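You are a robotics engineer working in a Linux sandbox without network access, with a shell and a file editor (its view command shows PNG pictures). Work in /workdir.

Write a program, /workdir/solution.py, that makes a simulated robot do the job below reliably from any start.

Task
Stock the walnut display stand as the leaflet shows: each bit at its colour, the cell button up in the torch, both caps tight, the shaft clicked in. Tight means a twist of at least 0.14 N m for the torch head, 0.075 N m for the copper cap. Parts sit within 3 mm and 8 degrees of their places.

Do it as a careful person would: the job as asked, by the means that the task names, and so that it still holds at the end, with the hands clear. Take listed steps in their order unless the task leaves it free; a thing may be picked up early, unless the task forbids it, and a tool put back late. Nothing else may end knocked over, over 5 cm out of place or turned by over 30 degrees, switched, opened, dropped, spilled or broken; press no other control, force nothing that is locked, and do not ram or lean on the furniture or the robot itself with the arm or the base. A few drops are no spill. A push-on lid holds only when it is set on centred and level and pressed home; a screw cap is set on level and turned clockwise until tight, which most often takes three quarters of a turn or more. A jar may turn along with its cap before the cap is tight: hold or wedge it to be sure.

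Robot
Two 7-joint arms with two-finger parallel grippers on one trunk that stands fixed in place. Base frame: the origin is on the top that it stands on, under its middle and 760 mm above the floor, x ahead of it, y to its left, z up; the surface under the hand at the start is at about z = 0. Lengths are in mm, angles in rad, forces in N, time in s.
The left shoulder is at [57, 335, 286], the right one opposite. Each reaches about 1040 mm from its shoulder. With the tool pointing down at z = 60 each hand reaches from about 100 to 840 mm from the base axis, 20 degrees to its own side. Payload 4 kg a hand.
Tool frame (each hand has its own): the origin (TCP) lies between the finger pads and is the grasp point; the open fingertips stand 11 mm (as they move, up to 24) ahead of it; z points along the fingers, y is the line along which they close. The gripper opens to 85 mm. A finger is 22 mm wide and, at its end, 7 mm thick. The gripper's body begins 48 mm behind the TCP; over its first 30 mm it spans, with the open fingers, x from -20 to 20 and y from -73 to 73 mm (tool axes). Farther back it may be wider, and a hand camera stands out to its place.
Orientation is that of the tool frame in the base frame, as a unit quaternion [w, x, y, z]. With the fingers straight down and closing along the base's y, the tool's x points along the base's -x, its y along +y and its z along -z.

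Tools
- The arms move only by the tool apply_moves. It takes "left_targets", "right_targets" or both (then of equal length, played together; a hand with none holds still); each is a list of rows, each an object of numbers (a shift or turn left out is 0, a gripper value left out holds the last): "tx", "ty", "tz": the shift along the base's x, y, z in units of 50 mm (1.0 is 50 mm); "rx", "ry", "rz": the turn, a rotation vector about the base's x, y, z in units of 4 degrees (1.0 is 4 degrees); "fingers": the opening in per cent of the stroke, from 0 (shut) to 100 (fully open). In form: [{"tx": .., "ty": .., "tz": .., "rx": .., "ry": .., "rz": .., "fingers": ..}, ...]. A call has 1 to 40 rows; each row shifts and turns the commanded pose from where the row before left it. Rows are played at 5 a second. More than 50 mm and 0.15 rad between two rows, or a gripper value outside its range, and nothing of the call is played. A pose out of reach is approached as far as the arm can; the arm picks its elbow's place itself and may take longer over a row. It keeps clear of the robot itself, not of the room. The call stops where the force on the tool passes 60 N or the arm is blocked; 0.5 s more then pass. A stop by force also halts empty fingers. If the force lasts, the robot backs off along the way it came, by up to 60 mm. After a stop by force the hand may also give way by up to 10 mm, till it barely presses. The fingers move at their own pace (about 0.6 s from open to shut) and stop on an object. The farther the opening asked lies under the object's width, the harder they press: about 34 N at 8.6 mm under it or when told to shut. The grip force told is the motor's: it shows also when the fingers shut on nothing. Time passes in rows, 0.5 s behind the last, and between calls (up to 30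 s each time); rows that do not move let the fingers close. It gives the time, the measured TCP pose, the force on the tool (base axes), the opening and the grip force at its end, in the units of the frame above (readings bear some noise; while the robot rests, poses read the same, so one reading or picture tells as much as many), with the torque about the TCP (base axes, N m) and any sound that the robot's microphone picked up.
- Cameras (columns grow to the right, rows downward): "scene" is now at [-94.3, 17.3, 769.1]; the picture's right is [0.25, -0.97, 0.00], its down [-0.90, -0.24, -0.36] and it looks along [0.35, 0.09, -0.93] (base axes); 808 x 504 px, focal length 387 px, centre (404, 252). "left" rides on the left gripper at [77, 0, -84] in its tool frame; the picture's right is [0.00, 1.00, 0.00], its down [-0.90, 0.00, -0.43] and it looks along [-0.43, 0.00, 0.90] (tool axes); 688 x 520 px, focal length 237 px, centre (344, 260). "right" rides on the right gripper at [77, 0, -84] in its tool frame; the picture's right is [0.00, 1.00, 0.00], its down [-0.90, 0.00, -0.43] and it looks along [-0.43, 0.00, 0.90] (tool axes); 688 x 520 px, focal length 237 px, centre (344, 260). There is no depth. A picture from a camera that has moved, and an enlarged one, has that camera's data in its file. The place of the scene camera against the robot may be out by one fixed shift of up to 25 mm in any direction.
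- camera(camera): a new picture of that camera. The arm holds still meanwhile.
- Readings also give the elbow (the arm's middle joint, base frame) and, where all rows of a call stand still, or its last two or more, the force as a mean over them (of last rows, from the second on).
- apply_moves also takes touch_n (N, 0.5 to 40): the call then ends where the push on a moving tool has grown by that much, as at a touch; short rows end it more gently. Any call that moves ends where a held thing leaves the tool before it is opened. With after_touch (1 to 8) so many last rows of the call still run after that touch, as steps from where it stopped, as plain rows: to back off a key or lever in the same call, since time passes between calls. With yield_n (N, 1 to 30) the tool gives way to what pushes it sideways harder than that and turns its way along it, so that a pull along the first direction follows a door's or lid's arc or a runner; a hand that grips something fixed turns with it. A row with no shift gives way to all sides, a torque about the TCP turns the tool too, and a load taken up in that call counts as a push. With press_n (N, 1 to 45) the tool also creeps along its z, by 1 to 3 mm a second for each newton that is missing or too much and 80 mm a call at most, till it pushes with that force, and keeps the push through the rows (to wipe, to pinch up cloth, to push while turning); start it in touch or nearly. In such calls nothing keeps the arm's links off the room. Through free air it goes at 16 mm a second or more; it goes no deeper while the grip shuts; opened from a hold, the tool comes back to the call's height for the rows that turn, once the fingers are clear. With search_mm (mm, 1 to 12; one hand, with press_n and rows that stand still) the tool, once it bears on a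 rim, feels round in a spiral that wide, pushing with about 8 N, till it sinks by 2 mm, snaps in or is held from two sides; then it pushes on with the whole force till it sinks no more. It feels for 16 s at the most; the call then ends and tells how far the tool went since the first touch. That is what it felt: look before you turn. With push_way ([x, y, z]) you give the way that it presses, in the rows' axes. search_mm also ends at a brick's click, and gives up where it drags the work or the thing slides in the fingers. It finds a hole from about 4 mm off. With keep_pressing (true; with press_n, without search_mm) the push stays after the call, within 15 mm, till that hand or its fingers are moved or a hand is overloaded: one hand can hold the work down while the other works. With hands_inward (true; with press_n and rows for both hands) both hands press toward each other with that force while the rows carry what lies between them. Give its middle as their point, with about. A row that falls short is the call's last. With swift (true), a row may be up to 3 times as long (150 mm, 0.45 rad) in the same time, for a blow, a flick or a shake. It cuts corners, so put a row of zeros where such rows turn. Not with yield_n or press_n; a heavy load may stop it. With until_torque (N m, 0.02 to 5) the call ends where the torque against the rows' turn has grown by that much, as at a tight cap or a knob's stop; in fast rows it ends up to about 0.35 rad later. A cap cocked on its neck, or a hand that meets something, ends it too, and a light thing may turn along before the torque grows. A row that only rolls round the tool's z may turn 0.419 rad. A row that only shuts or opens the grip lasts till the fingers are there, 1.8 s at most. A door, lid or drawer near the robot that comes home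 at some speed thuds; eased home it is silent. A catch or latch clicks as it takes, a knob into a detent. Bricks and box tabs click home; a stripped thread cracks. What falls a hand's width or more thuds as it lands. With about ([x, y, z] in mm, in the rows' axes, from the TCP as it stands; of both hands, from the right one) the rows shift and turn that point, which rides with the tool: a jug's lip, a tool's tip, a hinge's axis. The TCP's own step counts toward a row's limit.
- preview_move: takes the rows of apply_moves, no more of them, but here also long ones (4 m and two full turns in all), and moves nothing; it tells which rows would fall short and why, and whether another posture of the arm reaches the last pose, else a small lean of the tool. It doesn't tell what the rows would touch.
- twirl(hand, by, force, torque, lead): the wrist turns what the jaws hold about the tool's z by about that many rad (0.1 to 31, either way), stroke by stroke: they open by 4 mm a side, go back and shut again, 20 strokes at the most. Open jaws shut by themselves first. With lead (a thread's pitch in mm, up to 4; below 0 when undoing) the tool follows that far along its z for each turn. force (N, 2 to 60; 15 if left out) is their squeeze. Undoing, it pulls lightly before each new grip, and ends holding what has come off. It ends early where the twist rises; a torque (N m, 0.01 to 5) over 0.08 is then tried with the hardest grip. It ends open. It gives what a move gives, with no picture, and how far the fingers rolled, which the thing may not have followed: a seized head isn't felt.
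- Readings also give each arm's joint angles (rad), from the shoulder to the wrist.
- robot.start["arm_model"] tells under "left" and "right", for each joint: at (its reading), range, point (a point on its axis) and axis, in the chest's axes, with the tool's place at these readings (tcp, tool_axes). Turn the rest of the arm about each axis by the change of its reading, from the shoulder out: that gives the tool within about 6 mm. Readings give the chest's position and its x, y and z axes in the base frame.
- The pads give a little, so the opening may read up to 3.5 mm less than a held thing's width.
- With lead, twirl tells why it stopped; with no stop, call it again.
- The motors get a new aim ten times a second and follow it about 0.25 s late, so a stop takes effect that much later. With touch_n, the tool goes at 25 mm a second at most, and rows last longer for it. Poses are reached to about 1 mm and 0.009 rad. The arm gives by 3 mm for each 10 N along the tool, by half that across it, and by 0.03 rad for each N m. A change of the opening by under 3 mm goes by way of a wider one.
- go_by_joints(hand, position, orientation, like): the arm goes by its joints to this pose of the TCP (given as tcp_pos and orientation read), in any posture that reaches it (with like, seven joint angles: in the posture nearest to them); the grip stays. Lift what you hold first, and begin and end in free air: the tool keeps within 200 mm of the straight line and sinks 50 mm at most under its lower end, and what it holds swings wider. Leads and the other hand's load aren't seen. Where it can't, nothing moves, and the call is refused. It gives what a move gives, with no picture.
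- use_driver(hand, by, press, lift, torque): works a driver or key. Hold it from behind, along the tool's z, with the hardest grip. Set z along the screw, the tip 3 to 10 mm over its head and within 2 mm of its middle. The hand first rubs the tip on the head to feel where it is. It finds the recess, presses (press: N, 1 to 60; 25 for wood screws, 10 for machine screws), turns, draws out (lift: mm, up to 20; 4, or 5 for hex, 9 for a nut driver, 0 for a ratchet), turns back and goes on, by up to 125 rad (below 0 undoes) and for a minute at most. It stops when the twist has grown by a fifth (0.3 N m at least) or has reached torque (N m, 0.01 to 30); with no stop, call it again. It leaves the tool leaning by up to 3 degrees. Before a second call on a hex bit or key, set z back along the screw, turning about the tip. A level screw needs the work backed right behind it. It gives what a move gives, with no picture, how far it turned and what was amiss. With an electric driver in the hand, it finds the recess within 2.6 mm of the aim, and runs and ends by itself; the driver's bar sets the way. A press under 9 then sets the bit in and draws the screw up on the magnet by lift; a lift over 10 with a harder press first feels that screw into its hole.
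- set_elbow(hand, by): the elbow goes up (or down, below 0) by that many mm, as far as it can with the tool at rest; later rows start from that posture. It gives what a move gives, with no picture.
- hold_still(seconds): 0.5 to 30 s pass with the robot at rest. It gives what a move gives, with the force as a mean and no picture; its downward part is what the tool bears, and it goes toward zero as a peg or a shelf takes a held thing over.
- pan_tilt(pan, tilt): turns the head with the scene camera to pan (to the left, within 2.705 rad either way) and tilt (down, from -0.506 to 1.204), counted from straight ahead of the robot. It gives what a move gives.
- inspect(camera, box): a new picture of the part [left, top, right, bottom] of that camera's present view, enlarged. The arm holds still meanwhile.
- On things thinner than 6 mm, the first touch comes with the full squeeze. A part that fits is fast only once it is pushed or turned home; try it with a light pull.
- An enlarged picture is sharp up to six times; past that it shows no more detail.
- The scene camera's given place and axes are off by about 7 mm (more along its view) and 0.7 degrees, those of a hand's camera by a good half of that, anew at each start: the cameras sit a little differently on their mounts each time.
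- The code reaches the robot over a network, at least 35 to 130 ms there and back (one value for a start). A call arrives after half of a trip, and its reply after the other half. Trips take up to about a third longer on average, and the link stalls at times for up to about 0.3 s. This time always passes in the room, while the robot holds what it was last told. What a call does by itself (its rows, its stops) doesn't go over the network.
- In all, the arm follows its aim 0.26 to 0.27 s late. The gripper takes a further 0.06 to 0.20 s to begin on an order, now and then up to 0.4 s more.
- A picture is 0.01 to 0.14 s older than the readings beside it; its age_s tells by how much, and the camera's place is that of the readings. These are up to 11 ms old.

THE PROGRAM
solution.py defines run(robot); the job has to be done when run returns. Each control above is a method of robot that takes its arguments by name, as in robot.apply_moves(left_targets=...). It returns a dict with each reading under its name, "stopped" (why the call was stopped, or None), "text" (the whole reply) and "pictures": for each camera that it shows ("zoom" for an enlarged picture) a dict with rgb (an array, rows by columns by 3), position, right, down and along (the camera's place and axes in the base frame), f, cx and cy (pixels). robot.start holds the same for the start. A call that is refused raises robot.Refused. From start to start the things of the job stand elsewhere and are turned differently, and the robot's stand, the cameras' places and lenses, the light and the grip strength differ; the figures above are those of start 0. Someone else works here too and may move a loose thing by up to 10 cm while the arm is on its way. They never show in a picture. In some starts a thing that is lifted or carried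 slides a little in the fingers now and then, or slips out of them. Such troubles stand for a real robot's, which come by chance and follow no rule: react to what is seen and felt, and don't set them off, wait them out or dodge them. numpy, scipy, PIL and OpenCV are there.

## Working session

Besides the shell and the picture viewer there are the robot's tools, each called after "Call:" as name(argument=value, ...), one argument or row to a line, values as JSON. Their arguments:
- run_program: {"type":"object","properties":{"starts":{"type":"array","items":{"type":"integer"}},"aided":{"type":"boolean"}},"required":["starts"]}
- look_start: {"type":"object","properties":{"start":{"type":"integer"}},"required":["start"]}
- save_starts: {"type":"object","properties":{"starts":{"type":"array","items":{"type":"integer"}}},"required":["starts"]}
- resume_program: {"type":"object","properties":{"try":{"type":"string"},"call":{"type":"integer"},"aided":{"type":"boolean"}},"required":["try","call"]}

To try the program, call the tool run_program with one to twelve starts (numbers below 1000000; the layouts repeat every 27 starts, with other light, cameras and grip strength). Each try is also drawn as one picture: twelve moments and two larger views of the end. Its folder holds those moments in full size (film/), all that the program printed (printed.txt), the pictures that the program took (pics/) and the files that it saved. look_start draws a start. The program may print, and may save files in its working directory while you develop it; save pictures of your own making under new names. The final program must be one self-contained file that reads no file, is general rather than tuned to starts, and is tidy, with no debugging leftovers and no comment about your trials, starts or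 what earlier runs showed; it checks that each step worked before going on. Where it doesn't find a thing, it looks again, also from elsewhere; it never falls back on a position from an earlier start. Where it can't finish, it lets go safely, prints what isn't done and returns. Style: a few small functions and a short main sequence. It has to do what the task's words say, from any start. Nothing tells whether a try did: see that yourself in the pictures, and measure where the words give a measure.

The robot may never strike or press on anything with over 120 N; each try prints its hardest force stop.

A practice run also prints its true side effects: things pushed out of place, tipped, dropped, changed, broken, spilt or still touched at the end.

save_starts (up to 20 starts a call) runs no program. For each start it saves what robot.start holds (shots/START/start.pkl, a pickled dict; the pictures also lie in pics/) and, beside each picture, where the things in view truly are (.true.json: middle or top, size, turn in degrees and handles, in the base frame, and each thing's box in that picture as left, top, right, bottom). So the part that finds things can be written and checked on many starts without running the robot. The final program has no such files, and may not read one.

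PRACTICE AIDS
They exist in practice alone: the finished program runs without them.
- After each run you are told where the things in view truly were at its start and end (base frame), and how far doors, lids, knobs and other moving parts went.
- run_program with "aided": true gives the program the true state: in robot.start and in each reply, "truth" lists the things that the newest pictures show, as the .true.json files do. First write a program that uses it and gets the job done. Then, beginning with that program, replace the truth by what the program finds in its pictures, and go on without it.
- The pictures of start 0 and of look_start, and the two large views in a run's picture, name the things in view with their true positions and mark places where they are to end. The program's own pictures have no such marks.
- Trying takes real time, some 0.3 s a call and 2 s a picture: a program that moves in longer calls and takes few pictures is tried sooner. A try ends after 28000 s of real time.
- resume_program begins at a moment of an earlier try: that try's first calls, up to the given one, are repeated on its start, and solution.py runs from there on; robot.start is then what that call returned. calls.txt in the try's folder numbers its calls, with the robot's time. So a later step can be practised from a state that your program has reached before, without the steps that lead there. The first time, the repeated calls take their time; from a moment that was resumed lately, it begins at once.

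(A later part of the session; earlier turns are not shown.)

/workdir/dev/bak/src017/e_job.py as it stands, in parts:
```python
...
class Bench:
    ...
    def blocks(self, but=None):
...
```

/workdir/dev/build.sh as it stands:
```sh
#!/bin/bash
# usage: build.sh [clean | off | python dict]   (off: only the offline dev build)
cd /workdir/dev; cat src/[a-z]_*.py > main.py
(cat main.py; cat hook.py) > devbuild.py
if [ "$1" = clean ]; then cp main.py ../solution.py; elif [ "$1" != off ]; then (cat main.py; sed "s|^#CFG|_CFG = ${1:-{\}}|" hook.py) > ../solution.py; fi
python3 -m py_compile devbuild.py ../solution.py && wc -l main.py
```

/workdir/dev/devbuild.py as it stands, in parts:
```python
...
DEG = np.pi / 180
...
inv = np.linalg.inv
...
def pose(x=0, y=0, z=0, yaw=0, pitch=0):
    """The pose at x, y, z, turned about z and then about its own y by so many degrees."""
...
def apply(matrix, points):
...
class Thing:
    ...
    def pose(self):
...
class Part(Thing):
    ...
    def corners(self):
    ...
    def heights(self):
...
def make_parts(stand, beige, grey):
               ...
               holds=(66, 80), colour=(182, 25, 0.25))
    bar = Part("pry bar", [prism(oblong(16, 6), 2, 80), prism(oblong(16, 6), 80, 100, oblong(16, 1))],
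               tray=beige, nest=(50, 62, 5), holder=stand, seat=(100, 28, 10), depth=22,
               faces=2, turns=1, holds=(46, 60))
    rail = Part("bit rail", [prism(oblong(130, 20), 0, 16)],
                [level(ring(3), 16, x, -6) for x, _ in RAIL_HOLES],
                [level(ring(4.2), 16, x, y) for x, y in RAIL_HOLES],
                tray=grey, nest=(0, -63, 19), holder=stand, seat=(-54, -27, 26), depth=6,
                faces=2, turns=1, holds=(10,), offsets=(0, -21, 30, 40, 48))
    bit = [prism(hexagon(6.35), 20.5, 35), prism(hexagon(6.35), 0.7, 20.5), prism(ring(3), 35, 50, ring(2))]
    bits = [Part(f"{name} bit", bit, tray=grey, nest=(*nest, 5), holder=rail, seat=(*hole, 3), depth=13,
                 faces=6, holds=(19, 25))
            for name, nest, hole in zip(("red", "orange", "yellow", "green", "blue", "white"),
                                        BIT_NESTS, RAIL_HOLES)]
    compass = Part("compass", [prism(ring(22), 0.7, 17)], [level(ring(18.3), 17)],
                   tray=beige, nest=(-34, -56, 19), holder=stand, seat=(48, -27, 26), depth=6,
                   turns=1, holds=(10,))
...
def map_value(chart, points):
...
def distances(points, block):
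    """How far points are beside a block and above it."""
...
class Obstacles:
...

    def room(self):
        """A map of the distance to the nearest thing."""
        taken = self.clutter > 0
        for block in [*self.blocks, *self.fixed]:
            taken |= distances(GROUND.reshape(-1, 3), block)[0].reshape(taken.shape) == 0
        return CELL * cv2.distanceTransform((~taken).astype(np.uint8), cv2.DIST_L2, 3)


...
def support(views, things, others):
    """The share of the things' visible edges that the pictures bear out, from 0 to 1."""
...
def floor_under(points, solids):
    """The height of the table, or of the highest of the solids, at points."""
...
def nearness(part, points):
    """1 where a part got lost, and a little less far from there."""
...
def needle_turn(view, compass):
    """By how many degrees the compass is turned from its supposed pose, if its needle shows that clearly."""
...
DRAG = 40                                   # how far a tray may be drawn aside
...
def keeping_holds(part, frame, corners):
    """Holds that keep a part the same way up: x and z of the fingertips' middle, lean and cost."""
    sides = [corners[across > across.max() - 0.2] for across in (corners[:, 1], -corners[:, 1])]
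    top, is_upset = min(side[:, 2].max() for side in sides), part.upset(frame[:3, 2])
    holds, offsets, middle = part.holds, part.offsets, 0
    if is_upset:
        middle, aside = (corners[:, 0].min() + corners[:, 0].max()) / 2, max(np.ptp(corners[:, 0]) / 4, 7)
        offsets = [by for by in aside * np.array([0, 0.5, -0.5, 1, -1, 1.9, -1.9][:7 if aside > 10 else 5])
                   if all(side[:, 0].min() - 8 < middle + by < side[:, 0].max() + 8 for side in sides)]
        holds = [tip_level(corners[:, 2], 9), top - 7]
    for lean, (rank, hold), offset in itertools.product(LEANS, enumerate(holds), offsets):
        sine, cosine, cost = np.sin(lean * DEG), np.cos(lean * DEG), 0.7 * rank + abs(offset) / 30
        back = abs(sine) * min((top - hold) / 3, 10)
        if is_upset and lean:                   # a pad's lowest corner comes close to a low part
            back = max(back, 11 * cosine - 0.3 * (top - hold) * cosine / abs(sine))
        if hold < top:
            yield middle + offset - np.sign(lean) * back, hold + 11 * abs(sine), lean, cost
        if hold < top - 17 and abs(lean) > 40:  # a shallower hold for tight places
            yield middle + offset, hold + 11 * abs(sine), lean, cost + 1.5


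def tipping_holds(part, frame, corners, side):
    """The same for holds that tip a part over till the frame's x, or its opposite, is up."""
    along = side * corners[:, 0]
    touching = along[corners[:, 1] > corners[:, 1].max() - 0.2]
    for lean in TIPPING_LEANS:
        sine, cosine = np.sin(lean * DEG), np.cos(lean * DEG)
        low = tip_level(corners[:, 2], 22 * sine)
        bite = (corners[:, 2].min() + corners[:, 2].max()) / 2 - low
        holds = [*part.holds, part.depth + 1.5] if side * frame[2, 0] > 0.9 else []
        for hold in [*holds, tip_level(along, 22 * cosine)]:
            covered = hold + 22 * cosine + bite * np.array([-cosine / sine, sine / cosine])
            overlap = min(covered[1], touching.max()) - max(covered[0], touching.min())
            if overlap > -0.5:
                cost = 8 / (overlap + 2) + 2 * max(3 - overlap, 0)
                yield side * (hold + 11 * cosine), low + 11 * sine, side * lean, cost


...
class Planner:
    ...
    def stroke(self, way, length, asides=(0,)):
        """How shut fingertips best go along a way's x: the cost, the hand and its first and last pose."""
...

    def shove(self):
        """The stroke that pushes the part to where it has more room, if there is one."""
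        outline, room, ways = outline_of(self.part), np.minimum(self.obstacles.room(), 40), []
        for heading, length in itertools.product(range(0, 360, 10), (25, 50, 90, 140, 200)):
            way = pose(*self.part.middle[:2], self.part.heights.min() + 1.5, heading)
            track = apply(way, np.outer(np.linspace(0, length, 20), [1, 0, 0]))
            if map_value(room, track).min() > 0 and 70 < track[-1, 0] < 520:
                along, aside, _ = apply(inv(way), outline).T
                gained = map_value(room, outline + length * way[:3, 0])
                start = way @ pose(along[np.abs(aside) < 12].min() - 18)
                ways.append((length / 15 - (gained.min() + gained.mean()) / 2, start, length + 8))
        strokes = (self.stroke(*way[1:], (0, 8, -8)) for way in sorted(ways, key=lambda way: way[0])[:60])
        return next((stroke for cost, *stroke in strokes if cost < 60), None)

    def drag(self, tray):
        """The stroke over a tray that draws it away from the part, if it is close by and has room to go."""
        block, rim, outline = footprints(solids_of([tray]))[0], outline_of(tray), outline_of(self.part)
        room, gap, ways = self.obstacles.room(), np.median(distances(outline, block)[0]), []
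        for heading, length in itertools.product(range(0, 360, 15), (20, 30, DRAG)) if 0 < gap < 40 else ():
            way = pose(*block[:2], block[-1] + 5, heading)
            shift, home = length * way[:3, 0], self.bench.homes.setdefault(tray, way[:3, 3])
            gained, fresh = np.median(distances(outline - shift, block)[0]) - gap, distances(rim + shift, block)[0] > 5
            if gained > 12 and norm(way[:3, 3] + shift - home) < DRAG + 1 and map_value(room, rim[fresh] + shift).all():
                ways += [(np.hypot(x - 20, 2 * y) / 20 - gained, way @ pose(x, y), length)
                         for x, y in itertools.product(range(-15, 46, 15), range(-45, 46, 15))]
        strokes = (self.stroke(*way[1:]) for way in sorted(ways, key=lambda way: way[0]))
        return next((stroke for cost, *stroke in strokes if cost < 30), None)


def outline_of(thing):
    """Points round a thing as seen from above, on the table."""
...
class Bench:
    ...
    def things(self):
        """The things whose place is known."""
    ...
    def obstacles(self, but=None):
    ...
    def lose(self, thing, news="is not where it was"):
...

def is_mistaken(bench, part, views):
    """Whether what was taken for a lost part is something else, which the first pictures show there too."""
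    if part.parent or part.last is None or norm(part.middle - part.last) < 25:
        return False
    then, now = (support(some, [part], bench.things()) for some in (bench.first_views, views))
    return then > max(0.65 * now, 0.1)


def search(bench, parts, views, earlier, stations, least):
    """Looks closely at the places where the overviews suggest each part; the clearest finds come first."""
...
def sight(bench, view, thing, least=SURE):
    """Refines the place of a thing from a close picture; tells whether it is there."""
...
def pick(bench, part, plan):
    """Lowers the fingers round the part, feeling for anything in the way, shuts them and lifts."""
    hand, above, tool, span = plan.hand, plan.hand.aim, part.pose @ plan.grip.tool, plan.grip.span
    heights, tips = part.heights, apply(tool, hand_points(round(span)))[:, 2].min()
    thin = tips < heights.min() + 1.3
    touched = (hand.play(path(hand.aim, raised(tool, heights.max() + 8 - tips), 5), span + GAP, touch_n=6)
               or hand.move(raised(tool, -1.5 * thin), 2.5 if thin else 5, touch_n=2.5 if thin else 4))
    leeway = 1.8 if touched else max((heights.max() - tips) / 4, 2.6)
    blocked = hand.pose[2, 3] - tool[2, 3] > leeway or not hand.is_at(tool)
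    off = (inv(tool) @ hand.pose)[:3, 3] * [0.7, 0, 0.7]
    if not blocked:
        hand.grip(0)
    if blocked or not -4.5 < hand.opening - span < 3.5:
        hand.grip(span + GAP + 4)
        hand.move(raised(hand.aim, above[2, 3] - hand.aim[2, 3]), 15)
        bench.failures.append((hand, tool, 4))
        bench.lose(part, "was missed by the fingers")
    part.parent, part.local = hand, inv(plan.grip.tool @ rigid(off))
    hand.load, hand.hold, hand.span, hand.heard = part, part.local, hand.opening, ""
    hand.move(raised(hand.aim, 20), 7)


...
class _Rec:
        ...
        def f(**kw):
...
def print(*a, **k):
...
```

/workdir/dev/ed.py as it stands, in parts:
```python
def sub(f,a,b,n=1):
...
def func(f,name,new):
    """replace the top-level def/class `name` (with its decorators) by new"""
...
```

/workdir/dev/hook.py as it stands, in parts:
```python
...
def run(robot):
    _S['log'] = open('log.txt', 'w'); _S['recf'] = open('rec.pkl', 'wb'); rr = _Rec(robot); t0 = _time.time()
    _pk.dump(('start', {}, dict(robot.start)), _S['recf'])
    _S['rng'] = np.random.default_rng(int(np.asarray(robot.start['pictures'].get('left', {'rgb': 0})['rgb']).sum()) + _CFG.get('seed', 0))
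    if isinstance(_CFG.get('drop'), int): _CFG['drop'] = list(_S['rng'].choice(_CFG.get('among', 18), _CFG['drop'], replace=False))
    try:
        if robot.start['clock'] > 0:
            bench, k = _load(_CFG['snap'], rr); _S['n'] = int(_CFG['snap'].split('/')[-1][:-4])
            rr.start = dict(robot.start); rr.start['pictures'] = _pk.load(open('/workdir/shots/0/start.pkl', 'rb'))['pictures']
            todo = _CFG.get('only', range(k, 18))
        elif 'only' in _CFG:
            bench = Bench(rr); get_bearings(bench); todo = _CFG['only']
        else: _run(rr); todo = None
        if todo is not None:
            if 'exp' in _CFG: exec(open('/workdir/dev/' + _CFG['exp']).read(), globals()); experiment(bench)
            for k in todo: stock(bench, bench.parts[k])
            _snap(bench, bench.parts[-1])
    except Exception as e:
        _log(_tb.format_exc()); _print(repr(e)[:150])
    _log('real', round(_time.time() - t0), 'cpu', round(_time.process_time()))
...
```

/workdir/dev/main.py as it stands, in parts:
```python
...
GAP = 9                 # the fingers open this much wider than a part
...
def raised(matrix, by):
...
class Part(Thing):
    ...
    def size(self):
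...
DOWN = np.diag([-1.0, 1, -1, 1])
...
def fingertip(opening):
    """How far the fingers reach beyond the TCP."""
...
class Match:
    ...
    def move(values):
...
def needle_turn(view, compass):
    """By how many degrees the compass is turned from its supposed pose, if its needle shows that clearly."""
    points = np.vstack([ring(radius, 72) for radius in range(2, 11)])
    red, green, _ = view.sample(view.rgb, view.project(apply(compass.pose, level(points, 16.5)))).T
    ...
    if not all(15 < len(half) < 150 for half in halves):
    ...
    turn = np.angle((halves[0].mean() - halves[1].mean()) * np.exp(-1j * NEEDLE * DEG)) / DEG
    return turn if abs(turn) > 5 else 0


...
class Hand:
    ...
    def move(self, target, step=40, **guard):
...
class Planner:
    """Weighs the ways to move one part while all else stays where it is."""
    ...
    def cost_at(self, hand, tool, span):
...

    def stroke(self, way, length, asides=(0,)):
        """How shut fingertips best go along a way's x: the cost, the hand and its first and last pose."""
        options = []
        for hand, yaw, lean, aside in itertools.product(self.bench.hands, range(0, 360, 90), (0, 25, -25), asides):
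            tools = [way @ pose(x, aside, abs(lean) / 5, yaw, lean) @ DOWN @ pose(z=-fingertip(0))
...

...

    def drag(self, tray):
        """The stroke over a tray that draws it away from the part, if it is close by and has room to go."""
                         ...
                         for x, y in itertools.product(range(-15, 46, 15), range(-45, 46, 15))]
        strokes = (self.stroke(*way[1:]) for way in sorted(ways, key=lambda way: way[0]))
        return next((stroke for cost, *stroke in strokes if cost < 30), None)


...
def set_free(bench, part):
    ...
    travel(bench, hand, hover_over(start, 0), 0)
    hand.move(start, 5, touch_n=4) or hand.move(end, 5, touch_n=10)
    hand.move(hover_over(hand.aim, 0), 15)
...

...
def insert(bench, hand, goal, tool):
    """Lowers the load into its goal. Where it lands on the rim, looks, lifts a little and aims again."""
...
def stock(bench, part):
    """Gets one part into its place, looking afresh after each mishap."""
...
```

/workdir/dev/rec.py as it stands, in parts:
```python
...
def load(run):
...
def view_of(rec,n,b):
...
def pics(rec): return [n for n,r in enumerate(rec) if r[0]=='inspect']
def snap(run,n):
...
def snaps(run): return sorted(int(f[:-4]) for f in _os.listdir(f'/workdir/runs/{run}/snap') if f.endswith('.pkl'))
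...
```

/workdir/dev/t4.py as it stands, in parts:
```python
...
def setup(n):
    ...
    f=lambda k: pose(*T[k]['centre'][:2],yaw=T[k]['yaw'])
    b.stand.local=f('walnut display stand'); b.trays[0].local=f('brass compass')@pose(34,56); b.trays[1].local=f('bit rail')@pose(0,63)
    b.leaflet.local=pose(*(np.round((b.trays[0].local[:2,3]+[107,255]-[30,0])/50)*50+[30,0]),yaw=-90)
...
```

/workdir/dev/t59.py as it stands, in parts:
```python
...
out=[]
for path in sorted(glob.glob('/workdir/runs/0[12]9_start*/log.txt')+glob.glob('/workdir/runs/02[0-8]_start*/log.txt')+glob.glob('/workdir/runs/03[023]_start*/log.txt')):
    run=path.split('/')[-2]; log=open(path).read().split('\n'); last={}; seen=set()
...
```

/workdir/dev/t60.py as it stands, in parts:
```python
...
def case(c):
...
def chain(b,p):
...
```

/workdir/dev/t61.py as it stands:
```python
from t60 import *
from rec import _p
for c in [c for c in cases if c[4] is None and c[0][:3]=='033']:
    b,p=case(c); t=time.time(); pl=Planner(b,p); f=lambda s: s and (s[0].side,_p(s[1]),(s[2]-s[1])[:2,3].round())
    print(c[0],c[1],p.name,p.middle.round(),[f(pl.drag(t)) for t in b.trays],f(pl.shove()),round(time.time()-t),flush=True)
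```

```bash
cd /workdir/dev; W=170 ./lg 040_start189 199 204;  W=170 ./lg 040_start189 267 270; W=170 ./lg 040_start189 367 373; ./lk 040_start205 130 200 | grep cap;  ./lk 040_start212 190 260 | grep head; ./lk 040_start195 330 440; python3 t53.py 3 040s189:199 040s200:237 040s195:372
```

```text
[199 402.6] l 20 [283.6,-194.7,124.7] F [-0.3,0.7,-1.2] o 48.9 j7 0.2 
[201 402.6] support ['copper cap'] 0.33
[201 402.6] refit copper cap 0.63 (281.4,-191.3,19.0 y-56.8 t0.0)
[201 402.6] refit copper cap 0.51 (281.6,-193.0,37.0 y-56.6 t180.0)
[201 402.6] refit_loose copper cap 0.63 (281.4,-191.3,19.0 y-56.8 t0.0)
[202 406.3] l 12 {'touch_n': 6} [281.4,-189.0,71.6] F [-0.1,0.0,0.6] o 28.9 j7 0.2 @ 12: TOUCH
[203 407.3] l 1 [281.4,-189.0,71.4] F [-0.8,0.2,0.4] o 32.9 j7 0.2 
[204 408.7] l 4 [282.2,-189.4,125.7] F [0.4,-0.5,-0.1] o 32.9 j7 0.2 
[204 408.7] PRINT copper cap: the copper cap was missed by the fingers
[204 408.7] --- survey copper cap
[268 556.9] support ['copper cap'] 0.32
[268 556.9] refit copper cap 0.66 (281.5,-192.6,19.0 y-66.4 t0.0)
[268 556.9] refit copper cap 0.51 (281.5,-190.8,37.0 y-81.3 t180.0)
[268 556.9] refit_loose copper cap 0.66 (281.5,-192.6,19.0 y-66.4 t0.0)
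[269 560.3] r 11 {'touch_n': 6} [282.1,-193.3,71.3] F [-0.2,-0.4,0.7] o 29.3 j7 1.1 @ 11: TOUCH
[270 561.6] r 1 [282.1,-193.3,71.3] F [0.3,-0.3,-0.7] o 33.3 j7 1.1 
[367 814.7] l 20 [282.3,-190.2,124.4] F [0.3,0.7,0.5] o 49.5 j7 -0.3 
[369 814.7] support ['copper cap'] 0.35
[369 814.7] refit copper cap 0.62 (281.2,-191.3,19.0 y-62.2 t0.0)
[369 814.7] refit copper cap 0.51 (282.1,-192.6,37.0 y-64.3 t180.0)
[369 814.7] refit_loose copper cap 0.62 (281.2,-191.3,19.0 y-62.2 t0.0)
[370 818.0] l 12 {'touch_n': 6} [281.5,-192.0,70.7] F [-0.5,2.0,5.1] o 29.7 j7 -0.2 
[371 819.0] l 5 {'touch_n': 4} [281.5,-192.2,70.0] F [0.4,0.3,1.2] o 29.4 j7 -0.2 @ 2: TOUCH
[372 820.4] l 1 [281.2,-191.7,70.2] F [-0.1,-0.5,0.5] o 33.1 j7 -0.2 
[373 821.8] l 4 [281.5,-192.1,125.3] F [0.5,0.4,0.0] o 33.1 j7 -0.2 
[373 821.8] PRINT copper cap: the copper cap was missed by the fingers
[373 821.8] --- survey copper cap
142 insert copper capsule True off [ 1.01 -0.36 -3.36] depth 7.333333333333333
173 ===== copper cap
175 plan_move copper cap right cost 5.6 pick(222.0,-197.7,48.5 z>-105 t152.0 r0) put(258.3,32.0,87.8 z>-77 t152.0 r0) span 20.0 to copper capsule drop 0
182 PRINT copper cap: the copper cap was missed by the fingers
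202 ===== torch head
204 plan_move torch head right cost 3.7 pick(276.0,-204.9,51.6 z>-135 t165.0 r0) put(127.8,-93.4,111.0 z>-112 t165.0 r0) span 30.0 to torch barrel drop 0
212 PRINT torch head: the torch head was missed by the fingers
233 settle torch head None (277.7,-267.4,19.0 y-145.2 t0.0)
236 settle torch head None (276.3,-268.0,19.0 y-147.6 t0.0)
239 plan_move torch head left cost 7.6 pick(276.3,-268.0,49.6 y17.4 t180.0) put(126.3,-98.0,109.0 y-7.0 t180.0) span 30.0 to torch barrel drop 0
349 settle bit rail None (195.4,157.9,0.0 y-100.0 t0.0) TRUE off [ 0.39 -0.15 0. ] tilt 0 yaw -100.0
352 settle bit rail None (195.5,157.8,0.0 y-100.0 t0.0) TRUE off [ 0.47 -0.22 0. ] tilt 0 yaw -100.0
352 plan_move none
359 PRINT bit rail: the bit rail had to be pushed clear
380 settle bit rail None (198.4,181.9,0.0 y-98.4 t0.0) TRUE off [ 0.37 -0.1 0. ] tilt 0 yaw -98.0
383 settle bit rail None (198.5,181.9,0.0 y-98.4 t0.0) TRUE off [ 0.54 -0.11 0. ] tilt 0 yaw -98.0
383 plan_move none
388 PRINT bit rail: the bit rail had to be pushed clear
408 settle bit rail None (199.0,210.5,0.0 y-95.8 t0.0) TRUE off [ 0.05 -0.52 0. ] tilt 0 yaw -96.0
411 settle bit rail None (198.8,210.6,0.0 y-95.8 t0.0) TRUE off [-0.22 -0.4 0. ] tilt 0 yaw -96.0
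413 plan_move bit rail left cost 19.0 pick(201.8,240.0,36.5 z>84 t152.0 r0) put(135.2,155.6,36.5 z>120 t152.0 r0) span 20.0 to None drop 0
428 plan_move bit rail left cost 4.4 pick(163.4,106.8,36.2 z>120 t165.0 r0) put(237.3,109.6,62.2 z>81 t165.0 r0) span 20.0 to stand drop 0
```

View /tmp/m.png

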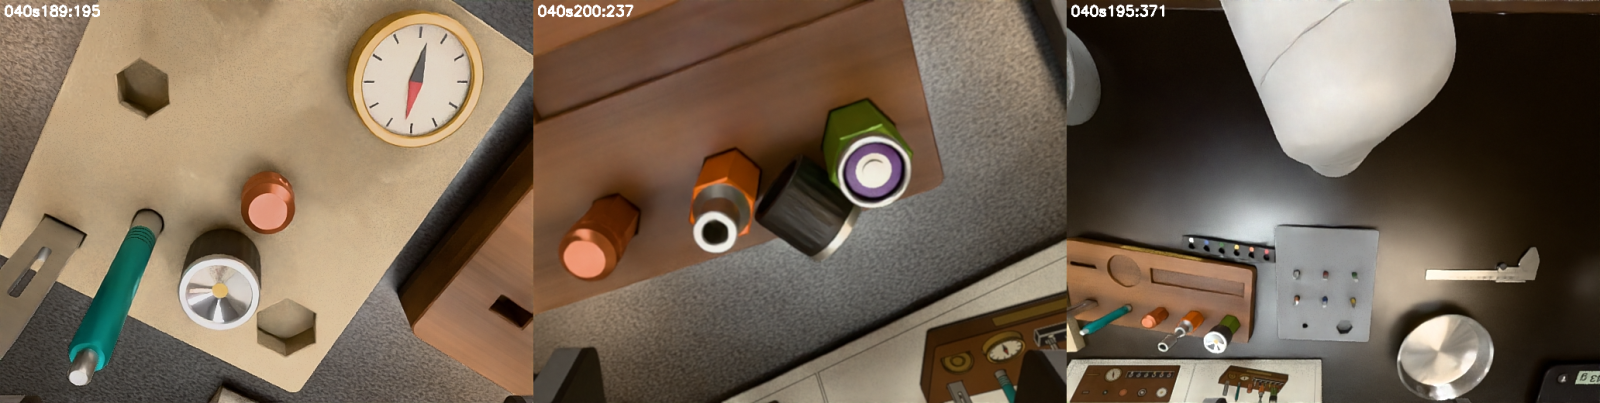

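```bash
cd /workdir/dev; python3 - <<'E'
from ed import *
# veto: not where a part stood at first, nor where it got lost
func('e','is_mistaken','''
def is_mistaken(bench, part, views):
    """Whether what was taken for a lost part is something else, which the first pictures show there too."""
    if part.parent or nearness(part, part.middle) > 0.99 or floor_under(part.middle[None], bench.first_solids):
        return False
    then, now = (support(some, [part], bench.things()) for some in (bench.first_views, views))
    return then > max(0.65 * now, 0.1)
''')
sub('e','''        bench.failures.append((hand, tool, 4))
        bench.lose(part, "was missed''','''        alike = itertools.product(bench.hands, (-25, 0, 25, 155, 180, 205)) if blocked else [(hand, 0)]
        bench.failures += [(either, tool @ pose(yaw=yaw), 4) for either, yaw in alike]
        bench.lose(part, "was missed''')
sub('a','''    def room(self):
        """A map of the distance to the nearest thing."""
        taken = self.clutter > 0
        for block in [*self.blocks, *self.fixed]:
''','''    def room(self, z=0):
        """A map of the distance to the nearest thing that rises above z."""
        taken = self.clutter > z
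        for block in [*self.blocks[self.blocks[:, -1] > z], *self.fixed]:
''')
s=open('src/d_plan.py').read()
a=s.index('    def shove(self):'); b=s.index('        strokes = (self.stroke(*way[1:], (0, 8')
s=s[:a]+'''    def shove(self):
        """The stroke that pushes the part to where it has more room, if there is one."""
        outline, z, ways = outline_of(self.part), max(self.part.heights.min(), 0) + 1.5, []
        room = np.minimum(self.obstacles.room(z), 40)
        for heading, length in itertools.product(range(0, 360, 10), (25, 50, 90, 140, 200)):
            way = pose(*self.part.middle[:2], z, heading)
            along, aside, _ = apply(inv(way), outline).T
            inner = np.abs(aside) < max(np.ptp(aside) / 2 - 6, 1.5)
            swept = np.vstack([outline[inner] + by * way[:3, 0] for by in range(10, length + 1, 5)])
            if np.sum(map_value(room, swept) == 0) < 4 and 70 < apply(way, [length, 0, 0])[0] < 520:
                gained = map_value(room, outline + length * way[:3, 0])
                start = way @ pose(along[np.abs(aside) < 12].min() - 18)
                ways.append((length / 15 - (gained.min() + gained.mean()) / 2, start, length + 8))
'''+s[b:]
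open('src/d_plan.py','w').write(s)
sub('d','''        room, gap, ways = self.obstacles.room(), np.median(distances(outline, block)[0]), []
        for heading, length in itertools.product(range(0, 360, 15), (20, 30, DRAG)) if 0 < gap < 40 else ():
''','''        room, gaps, ways = self.obstacles.room(), distances(outline, block)[0], []
        if np.median(gaps) == 0 or gaps.min() > 30:
            return None
        for heading, length in itertools.product(range(0, 360, 15), (20, 30, DRAG)):
''')
sub('d','np.median(distances(outline - shift, block)[0]) - gap, distances','np.mean(distances(outline - shift, block)[0] - gaps), distances')
sub('a','offsets=(0, -21, 30, 40, 48)','offsets=(0, -21, 30, 40, 48, -60, 60)')
sub('d','''    holds, offsets, middle = part.holds, part.offsets, 0
    if is_upset:
        middle, aside = (corners[:, 0].min() + corners[:, 0].max()) / 2, max(np.ptp(corners[:, 0]) / 4, 7)
''','''    holds, offsets, middle, length = part.holds, part.offsets, 0, np.ptp(corners[:, 0])
    if is_upset:
        middle, aside = corners[:, 0].min() + length / 2, max(length / 4, 7)
''')
sub('d','''        sine, cosine, cost = np.sin(lean * DEG), np.cos(lean * DEG), 0.7 * rank + abs(offset) / 30
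''','''        sine, cosine = np.sin(lean * DEG), np.cos(lean * DEG)
        cost = 0.7 * rank + abs(offset) / 30 + 15 * (abs(offset) > max(0.4 * length, 8))
''')
E
./build.sh off; python3 - <<'E'
import re
s=open('t59.py').read().replace("glob.glob('/workdir/runs/03[023]_start*/log.txt')","glob.glob('/workdir/runs/03[0239]_start*/log.txt')+glob.glob('/workdir/runs/04*_start*/log.txt')"); open('t59.py','w').write(s)
s=open('t61.py').read().replace("c[0][:3]=='033'","c[0][:3] in sys.argv[1:]").replace("f(pl.shove()),","f(pl.shove()),chain(b,p) if c[0][:3]=='040' else '',"); open('t61.py','w').write(s)
E
python3 t59.py > /tmp/cases.txt; cat > t63.py <<'E'
# raw needle estimates
from rec import *
import re,glob,rec
src=open('devbuild.py').read(); m=re.search(r'def needle_turn.*?\n\n\n',src,re.S)[0].replace('> 5','> 0'); exec(m)
for path in sorted(glob.glob('/workdir/runs/040_*/log.txt')):
    run=path.split('/')[-2]; L=open(path).read().split('\n'); R=None; out=[]
    for i,l in enumerate(L):
        if 'plan_move compass' in l:
            R=R or load(run); n=int(l[1:4]); k=next(k for k in pics(R) if k>n); b=snap(run,max(s for s in snaps(run) if s<=n)); p=b.parts[16]; v=view_of(R,k,b)
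            m=[re.search(r'refit_loose compass [\d.]+ \(([-\d.]+),([-\d.]+),([-\d.]+) y([-\d.]+) t0',x) for x in L[i:i+12] if x[1:4].strip()==str(k)]; m=[x for x in m if x]
            tr=R[k][2].get('truth'); t=[t for t in (tr.get('things',[]) if isinstance(tr,dict) else tr) if t['name']=='brass compass']
            if m: p.parent,p.local=None,pose(*map(float,m[0].groups()))
            elif p.local is None: continue
            else: sight(b,v,p.parent)
            yaw=np.arctan2(p.pose[1,0],p.pose[0,0])/DEG; a=needle_turn(v,p)
            out.append(f"{'loose' if m else 'nest'} yaw {yaw:.0f} turn {a:.1f} true {t and t[0]['yaw']}")
    print(run[-3:],out,flush=True)
E
(timeout 300 python3 t63.py > /tmp/a.txt 2>&1 &); timeout 400 python3 t61.py 033 039 040 | cut -c1-250 | sed 's/array//g; s/_start/s/'; cat /tmp/a.txt
```

```text
2192 main.py
033s196 350 pry bar [ 243. -141.    3.] [None, None] ('left', '(309.6,-148.6,26.0 y90.0 t180.0)', ([-148.,    0.]))  0
033s196 384 pry bar [ 263. -137.    3.] [None, None] ('left', '(329.4,-145.2,26.0 y90.0 t180.0)', ([-148.,    0.]))  0
033s196 480 pry bar [ 288. -137.    3.] [None, None] ('left', '(355.9,-145.1,26.0 y90.0 t180.0)', ([-208.,    0.]))  0
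033s196 506 pry bar [ 288. -136.    3.] [None, None] ('left', '(354.4,-144.3,26.0 y90.0 t180.0)', ([-208.,    0.]))  0
033s197 429 yellow bit [273. 192.   3.] [None, ('left', '(244.0,267.5,51.2 z>135 t155.0 r0)', ([-28.,  28.]))] None  3
033s197 470 yellow bit [252. 192.   4.] [None, ('left', '(243.9,268.6,51.2 z>135 t155.0 r0)', ([-28.,  28.]))] None  2
033s197 578 yellow bit [234. 188.   3.] [None, ('left', '(244.1,268.4,51.2 z>135 t155.0 r0)', ([-28.,  28.]))] None  2
033s203 351 pry bar [ 348. -280.   16.] [None, None] None  0
033s203 381 pry bar [ 348. -280.   16.] [None, None] None  0
033s204 242 extension shaft [356. 116.   6.] [None, ('left', '(263.5,292.4,51.2 z>-150 t155.0 r180)', ([-20.,  35.]))] ('left', '(357.1,65.8,26.0 y10.0 t180.0)', ([-6., 32.]))  4
033s204 600 pry bar [ 280. -188.   26.] [None, None] ('left', '(261.7,-160.6,45.8 y110.0 t180.0)', ([ 34., -92.]))  0
039s197 134 red bit [244. 192.  24.] [None, ('left', '(244.4,268.1,51.2 z>135 t155.0 r0)', ([-28.,  28.]))] None  3
039s204 273 orange bit [279. 127.   7.] [None, ('left', '(236.0,230.4,51.2 z>120 t155.0 r0)', ([-20.,  35.]))] ('right', '(234.3,137.3,28.7 z>-80 t155.0 r0)', ([32.,  6.]))  3
040s195 352 bit rail [196. 158.   8.] [None, ('left', '(291.5,322.7,51.2 z>180 t155.0 r180)', ([ 0., 40.]))] None NONE 5
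040s195 383 bit rail [198. 182.   8.] [None, ('left', '(291.4,323.2,51.2 z>180 t155.0 r180)', ([ 0., 40.]))] None NONE 3
040s200 237 torch head [242.  44.  47.] [None, None] ('left', '(289.4,35.2,60.7 z>170 t155.0 r180)', ([-32.,   6.])) NONE 37
040s200 263 torch head [241.  43.  47.] [None, None] ('left', '(289.3,34.9,60.0 z>170 t155.0 r180)', ([-32.,   6.])) NONE 36
040s206 243 copper cap [225. -73.  10.] [('left', '(222.8,-169.8,48.5 y180.0 t180.0)', ([  0., -30.])), None] None NONE 21
189 ['nest yaw -90 turn 0.5 true -90.0']
192 ['nest yaw -90 turn 0.9 true -90.0', 'loose yaw -6 turn -86.3 true -94.0', 'loose yaw -87 turn -2.9 true -94.0']
195 ['nest yaw -90 turn 0.7 true -90.0']
199 []
200 []
205 ['nest yaw -90 turn 0.3 true -90.0']
206 ['nest yaw -95 turn -0.1 true -95.0']
208 ['nest yaw -89 turn 1.0 true -89.0', 'loose yaw 158 turn 133.4 true -73.0', 'loose yaw -77 turn 4.5 true -73.0']
209 ['nest yaw -90 turn -0.9 true -90.0', 'loose yaw -62 turn -32.3 true -95.0', 'loose yaw -102 turn 6.6 true -95.0']
210 []
212 ['nest yaw -90 turn 0.5 true -90.0']
213 ['nest yaw -90 turn 1.1 true -90.0']
```

```bash
cd /workdir/dev; python3 - <<'E'
from ed import *
sub('b','return turn if abs(turn) > 5 else 0','return turn if abs(turn) > 5 or compass.parent is None else 0')
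E
./build.sh off; cat > /tmp/x.py <<'E'
import sys; sys.path.insert(0,'/workdir/dev')
from t60 import *
c=[c for c in cases if c[4] is None and (c[0][-3:],c[1])==('200',237)][0]
b,p=case(c); self=Planner(b,p)
outline, z = outline_of(self.part), max(self.part.heights.min(), 0) + 1.5
room = np.minimum(self.obstacles.room(z), 40); length=50; o=[]
for heading in range(-120,130,10):
    way = pose(*self.part.middle[:2], z, heading)
    along, aside, _ = apply(inv(way), outline).T
    inner = np.abs(aside) < max(np.ptp(aside) / 2 - 6, 1.5)
    swept = np.vstack([outline[inner] + by * way[:3, 0] for by in range(10, length + 1, 5)])
    gained = map_value(room, outline + length * way[:3, 0]); start = way @ pose(along[np.abs(aside) < 12].min() - 18)
    o.append(f"{heading}: {np.sum(map_value(room, swept) == 0)} g{gained.mean():.0f} c{self.stroke(start,58,(0,8,-8))[0]:.0f} c{self.stroke(start,58,(16,-16,22,-22))[0]:.0f} c{self.stroke(raised(start,13),58,(0,4,-4,8,-8,16,-16))[0]:.0f}")
print('; '.join(o))
E
python3 /tmp/x.py | head
```

```text
2192 main.py
-120: 87 g10 cinf c29 c35; -110: 77 g11 cinf c26 c17; -100: 41 g14 cinf c26 c17; -90: 16 g21 cinf c32 c22; -80: 0 g27 cinf c40 cinf; -70: 0 g32 cinf cinf cinf; -60: 0 g35 cinf cinf cinf; -50: 0 g36 cinf cinf cinf; -40: 0 g35 cinf cinf cinf; -30: 0 g33 cinf cinf cinf; -20: 0 g32 cinf cinf c18; -10: 0 g31 cinf cinf c12; 0: 0 g30 cinf cinf cinf; 10: 0 g30 cinf cinf cinf; 20: 0 g30 cinf cinf cinf; 30: 0 g31 cinf cinf cinf; 40: 0 g31 cinf cinf cinf; 50: 1 g30 cinf c47 cinf; 60: 7 g28 cinf c31 c34; 70: 31 g25 cinf c26 c17; 80: 54 g21 cinf c25 c16; 90: 67 g17 cinf c30 c19; 100: 66 g15 cinf c35 cinf; 110: 70 g14 cinf cinf cinf; 120: 66 g15 cinf cinf cinf
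```

```bash
cd /workdir/dev; python3 - <<'E'
from ed import *
s=open('src/d_plan.py').read()
a=s.index('    def stroke(self'); b=s.index('    def drag(self')
s=s[:a]+'''    def stroke(self, way, length, asides=(0,), lifts=(0,)):
        """How shut fingertips best go along a way's x: the cost, the hand and its first and last pose."""
        options = []
        for hand, yaw, lean, y, z in itertools.product(self.bench.hands, range(0, 360, 90), (0, 25, -25), asides, lifts):
            tools = [way @ pose(x, y, z + abs(lean) / 5, yaw, lean) @ DOWN @ pose(z=-fingertip(0))
                     for x in np.linspace(0, length, 4)]
            cost = abs(y) + z + abs(lean) / 20
            for tool in tools:
                cost = cost if cost == np.inf else cost + self.cost_at(hand, tool, -GAP)
            options.append((cost, hand, tools[0], tools[-1]))
        return min(options, key=lambda option: option[0])

    def shove(self):
        """The stroke that pushes the part to where it has more room, if there is one."""
        outline, z, ways = outline_of(self.part), max(self.part.heights.min(), 0) + 1.5, []
        room = np.minimum(self.obstacles.room(z), 40)
        for heading, length in itertools.product(range(0, 360, 10), (25, 50, 90, 140, 200)):
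            way = pose(*self.part.middle[:2], z, heading)
            along, aside, _ = apply(inv(way), outline).T
            inner = np.abs(aside) < max(np.ptp(aside) / 2 - 6, 1.5)
            swept = np.vstack([outline[inner] + by * way[:3, 0] for by in range(10, length + 1, 5)])
            if np.sum(map_value(room, swept) == 0) < 4 and 70 < apply(way, [length, 0, 0])[0] < 520:
                gained = map_value(room, outline + length * way[:3, 0])
                start = way @ pose(along[np.abs(aside) < 12].min() - 18)
                ways.append((length / 15 - (gained.min() + gained.mean()) / 2, start, length + 8))
        strokes = (self.stroke(start, length, (0, 4, -4, 8, -8), (0, self.part.size.min() / 2 - 2))
                   for _, start, length in sorted(ways, key=lambda way: way[0])[:60])
        return next((stroke for cost, *stroke in strokes if cost < 60), None)

'''+s[b:]
s=s.replace("(self.stroke(*way[1:]) for way in sorted(","(self.stroke(start, length) for _, start, length in sorted(")
s=s.replace('''        options = []
        for hand, yaw, lean, y, z in itertools.product(self.bench.hands, range(0, 360, 90), (0, 25, -25), asides, lifts):''','''        options, hands = [], self.bench.hands
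        for hand, yaw, lean, y, z in itertools.product(hands, range(0, 360, 90), (0, 25, -25), asides, lifts):''')
open('src/d_plan.py','w').write(s)
h=open('hook.py').read(); open('hook.py','w').write(h.replace("for k in todo: stock(bench, bench.parts[k])","for k in todo: (bench.parts[k].holder is bench.stand or bench.parts[k].holder in bench.done) and stock(bench, bench.parts[k])"))
E
./build.sh off; awk 'length>120{print FILENAME": "FNR}' main.py; sed -i "s/chain(b,p) if c\[0\]\[:3\]=='040' else '',//" t61.py; (python3 t4.py 17 20 24 > /tmp/a.txt &) ; timeout 400 python3 t61.py 033 040 | cut -c1-250 | sed 's/array//g; s/_start/s/' | grep -v "s197\|s203"; sleep 10; cat /tmp/a.txt; W=200 ./lg 040_start206 125 165 | grep -v "take_aim\|slide\|support" | cut -c1-150 | head -24
```

```text
2193 main.py
033s196 350 pry bar [ 243. -141.    3.] [None, None] ('left', '(309.6,-144.6,27.0 y90.0 t180.0)', ([-148.,    0.])) 1
033s196 384 pry bar [ 263. -137.    3.] [None, None] ('left', '(329.4,-145.2,27.0 y90.0 t180.0)', ([-148.,    0.])) 1
033s196 480 pry bar [ 288. -137.    3.] [None, None] ('left', '(355.9,-145.1,27.0 y90.0 t180.0)', ([-208.,    0.])) 1
033s196 506 pry bar [ 288. -136.    3.] [None, None] ('left', '(354.4,-144.3,27.0 y90.0 t180.0)', ([-208.,    0.])) 1
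033s204 242 extension shaft [356. 116.   6.] [None, ('left', '(263.5,292.4,51.2 z>-150 t155.0 r180)', ([-20.,  35.]))] ('left', '(365.1,162.9,30.0 y-20.0 t180.0)', ([-11., -31.])) 6
033s204 600 pry bar [ 280. -188.   26.] [None, None] ('left', '(261.7,-160.6,46.8 y110.0 t180.0)', ([ 34., -92.])) 1
040s195 352 bit rail [196. 158.   8.] [None, ('left', '(291.5,322.7,51.2 z>180 t155.0 r180)', ([ 0., 40.]))] None 7
040s195 383 bit rail [198. 182.   8.] [None, ('left', '(291.4,323.2,51.2 z>180 t155.0 r180)', ([ 0., 40.]))] None 2
040s200 237 torch head [242.  44.  47.] [None, None] ('right', '(279.2,37.0,70.8 y-100.0 t180.0)', ([-97.,  17.])) 1
040s200 263 torch head [241.  43.  47.] [None, None] ('right', '(279.1,36.7,70.0 y-100.0 t180.0)', ([-97.,  17.])) 1
040s206 243 copper cap [225. -73.  10.] [('left', '(222.8,-169.8,48.5 y180.0 t180.0)', ([  0., -30.])), None] None 4
17 l15 l28 r0 r15 r15 r15 l15 l0 l0 l42[20]>[320 460]u0>l15 l28 l28 l28 l28 l28 l15 l0 l0 13
20 r0 l28 l15 l15 l15 l28 l28 l15 l0 l42[25]>[ 320 -235]u0>r0 l56[13] l42[13] l28 l28 l28 l28 r15 r15 15
24 l0 l15 r15 r0 r15 r15 l15 l15 r0 l42[25]>[320 455]u0>l0 l28 l42 r0 r15 r0 r0 l15 r15 13
[125 321.7] fit_roll fit_load driver handle 0.53 moved [-0.09 0.02 0.08] [-0.01 -0.03 -0.01]
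[126 323.9] r 6 {'touch_n': 5} [443.8,-201.4,64.0] F [-0.2,-0.3,1.8] o 24.1 j7 2.7 @ 4: TOUCH
[127 324.7] r 1 [443.6,-201.4,73.8] F [0.4,0.2,-0.5] o 24.1 j7 2.7 
[128 330.4] r 25 [248.4,232.5,77.0] F [0.0,0.4,0.3] o 24.1 j7 2.6 
[129 330.4] fit_roll fit_load driver handle 0.60 moved [ 0.07 -0. -0.03] [-0.01 0.01 -0. ]
[130 333.4] r 7 {'touch_n': 5} [249.8,230.9,44.9] F [0.6,0.2,-0.5] o 24.1 j7 2.6 
[131 335.1] r 7 {'touch_n': 5} [248.6,231.5,43.2] F [-0.6,-0.2,0.1] o 24.1 j7 2.6 @ 6: TOUCH
[132 336.6] r 1 [249.1,231.0,43.3] F [-0.1,0.6,0.1] o 33.9 j7 2.6 
[133 338.5] r 6 [248.5,230.6,125.1] F [-0.4,0.4,-1.2] o 33.9 j7 2.6 
[133 338.5] PRINT driver handle: the driver handle does not go in
[135 338.5] plan_move driver handle right cost 29.6 pick(249.6,230.6,43.1 y57.9 t175.5) put(320.0,-437.1,38.7 z>-90 t115.0 r180) span 24.2 to None dro
[136 363.8] r 1 [249.1,230.0,124.9] F [-0.4,0.1,-0.5] o 54.0 j7 2.6 
[138 363.8] refit driver handle 0.44 (267.5,251.6,10.4 z>-126 t64.5 r-85) TRUE off [ 0.19 -0.54 0.96] tilt 64 yaw -72.0
[138 363.8] refit driver handle 0.27 (266.4,253.8,11.4 z>-124 t64.5 r-55) TRUE off [-0.05 0.96 1.94] tilt 64 yaw -72.0
[138 363.8] refit driver handle 0.31 (232.8,202.2,39.9 z>55 t115.5 r-95) TRUE off [ 5.7 6.74 -2.66] tilt 64 yaw -72.0
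[138 363.8] refit driver handle 0.24 (223.1,198.0,39.9 z>56 t115.5 r-65) TRUE off [-4.27 2.65 -2.66] tilt 64 yaw -72.0
[138 363.8] refit_loose driver handle 0.44 (267.5,251.6,10.4 z>-126 t64.5 r-85)
[139 366.9] r 9 {'touch_n': 6} [250.5,230.3,81.8] F [0.6,-0.1,0.0] o 32.8 j7 2.6 
[140 369.1] r 8 {'touch_n': 4} [251.3,231.0,43.2] F [0.3,0.5,-0.5] o 32.8 j7 2.5 
[141 370.3] r 1 [251.3,230.9,43.0] F [0.5,0.0,-0.5] o 24.0 j7 2.5 
[142 371.5] r 3 [251.3,230.1,64.2] F [-0.1,-0.7,-0.8] o 24.0 j7 2.5 
[143 378.0] r 29 [321.7,-434.8,70.9] F [-0.4,0.2,-0.7] o 24.0 j7 2.8 
[144 378.0] fit_roll fit_load driver handle 0.51 moved [ 0.42 -0.15 0.33] [-4.4 0.52 2.39]
[145 380.8] r 7 {'touch_n': 5} [319.0,-436.1,39.9] F [-0.4,0.2,-0.5] o 24.0 j7 2.7 
```

```bash
cd /workdir/dev; python3 - <<'E'
from ed import *
sub('d','np.ptp(aside) / 2 - 6, 1.5','np.ptp(aside) / 2 - 2.5, 1.5')
sub('e','hand.move(end, 5, touch_n=10)','hand.move(end, 5, touch_n=3)')
E
./build.sh off; timeout 400 python3 t61.py 033 039 040 | cut -c1-250 | sed 's/array//g; s/_start/s/; s/\[\(None\|(\).*\] (/ (/' | grep -v "s197\|s203"
```

```text
2193 main.py
033s196 350 pry bar [ 243. -141.    3.]  ('right', '(185.2,-148.6,29.7 z>180 t155.0 r180)', ([33.,  0.])) 10
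033s196 384 pry bar [ 263. -137.    3.] [None, None] None 9
033s196 480 pry bar [ 288. -137.    3.]  ('left', '(356.5,-133.0,27.0 y10.0 t180.0)', ([-205.,  -36.])) 1
033s196 506 pry bar [ 288. -136.    3.]  ('left', '(220.1,-154.6,29.7 z>90 t155.0 r0)', ([33.,  0.])) 10
033s204 242 extension shaft [356. 116.   6.]  ('left', '(365.1,162.9,30.0 y-20.0 t180.0)', ([-11., -31.])) 6
033s204 600 pry bar [ 280. -188.   26.]  ('left', '(261.7,-160.6,46.8 y110.0 t180.0)', ([ 34., -92.])) 1
039s204 273 orange bit [279. 127.   7.]  ('right', '(234.3,137.3,29.9 z>-80 t155.0 r0)', ([32.,  6.])) 7
040s195 352 bit rail [196. 158.   8.] [None, ('left', '(291.5,322.7,51.2 z>180 t155.0 r180)', ([ 0., 40.]))] None 8
040s195 383 bit rail [198. 182.   8.] [None, ('left', '(291.4,323.2,51.2 z>180 t155.0 r180)', ([ 0., 40.]))] None 1
040s200 237 torch head [242.  44.  47.]  ('right', '(204.1,53.1,70.8 y-110.0 t180.0)', ([ 31., -11.])) 4
040s200 263 torch head [241.  43.  47.]  ('right', '(203.7,50.0,70.0 y-100.0 t180.0)', ([32., -6.])) 3
040s206 243 copper cap [225. -73.  10.] [('left', '(222.8,-169.8,48.5 y180.0 t180.0)', ([  0., -30.])), None] None 2
```

```bash
cd /workdir/dev; python3 - <<'E'
from ed import *
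sub('d','inner = np.abs(aside) < max(np.ptp(aside) / 2 - 2.5, 1.5)','inner = np.abs(aside) < max(np.ptp(aside) / 2 - 4.5, 1.5)')
E
./build.sh off; timeout 400 python3 t61.py 033 040 | cut -c1-250 | sed 's/array//g; s/_start/s/; s/\[\(None\|(\).*\] (/ (/' | grep "s196\|s200"
```

```text
2193 main.py
033s196 350 pry bar [ 243. -141.    3.]  ('left', '(309.6,-144.6,27.0 y90.0 t180.0)', ([-148.,    0.])) 1
033s196 384 pry bar [ 263. -137.    3.] [None, None] None 10
033s196 480 pry bar [ 288. -137.    3.]  ('left', '(356.5,-133.0,27.0 y10.0 t180.0)', ([-205.,  -36.])) 1
033s196 506 pry bar [ 288. -136.    3.]  ('left', '(355.1,-132.6,27.0 y10.0 t180.0)', ([-205.,  -36.])) 1
040s200 237 torch head [242.  44.  47.]  ('right', '(204.1,53.1,70.8 y-110.0 t180.0)', ([ 31., -11.])) 4
040s200 263 torch head [241.  43.  47.]  ('right', '(203.7,50.0,70.0 y-100.0 t180.0)', ([32., -6.])) 3
```

```bash
cd /workdir/dev; python3 - <<'E'
s=open('src/d_plan.py').read()
a=s.index('            inner = np.abs(aside)'); b=s.index('        strokes = (self.stroke(start, length, (0, 4')
s=s[:a]+'''            swept = np.array([map_value(room, outline + by * way[:3, 0]) for by in range(10, length + 1, 5)])
            inner = np.abs(aside) < max(np.ptp(aside) / 2 - 6, 1.5)
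            if np.sum(swept[:, inner] == 0) < 4 and 70 < apply(way, [length, 0, 0])[0] < 520:
                grazes = np.sum(swept[:, map_value(room, outline) > 0] == 0)
                merit = (swept[-1].min() + swept[-1].mean()) / 2 - length / 15 - min(grazes, 20)
                ways.append((-merit, way @ pose(along[np.abs(aside) < 12].min() - 18), length + 8))
'''+s[b:]
open('src/d_plan.py','w').write(s)
E
./build.sh off; timeout 400 python3 t61.py 033 040 | cut -c1-250 | sed 's/array//g; s/_start/s/; s/\[\(None\|(\).*\] (/ (/' | grep "s196\|s200"; rm -rf bak/src041; cp -r src bak/src041; ./build.sh "{'maxbad':9,'drop':3,'seed':37,'among':[0,1,2,3,4,5,6,7,8,9,16,17],'only':[0,1,2,3,4,5,6,7,8,9,16,17]}"
```

```text
2193 main.py
033s196 350 pry bar [ 243. -141.    3.]  ('left', '(309.6,-144.6,27.0 y90.0 t180.0)', ([-148.,    0.])) 10
033s196 384 pry bar [ 263. -137.    3.]  ('left', '(329.4,-145.2,27.0 y90.0 t180.0)', ([-148.,    0.])) 10
033s196 480 pry bar [ 288. -137.    3.]  ('left', '(356.5,-133.0,27.0 y10.0 t180.0)', ([-205.,  -36.])) 1
033s196 506 pry bar [ 288. -136.    3.]  ('left', '(355.1,-132.6,27.0 y10.0 t180.0)', ([-205.,  -36.])) 10
040s200 237 torch head [242.  44.  47.]  ('right', '(204.1,53.1,70.8 y-110.0 t180.0)', ([ 31., -11.])) 3
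040s200 263 torch head [241.  43.  47.]  ('right', '(203.7,50.0,70.0 y-100.0 t180.0)', ([32., -6.])) 2
2193 main.py
```

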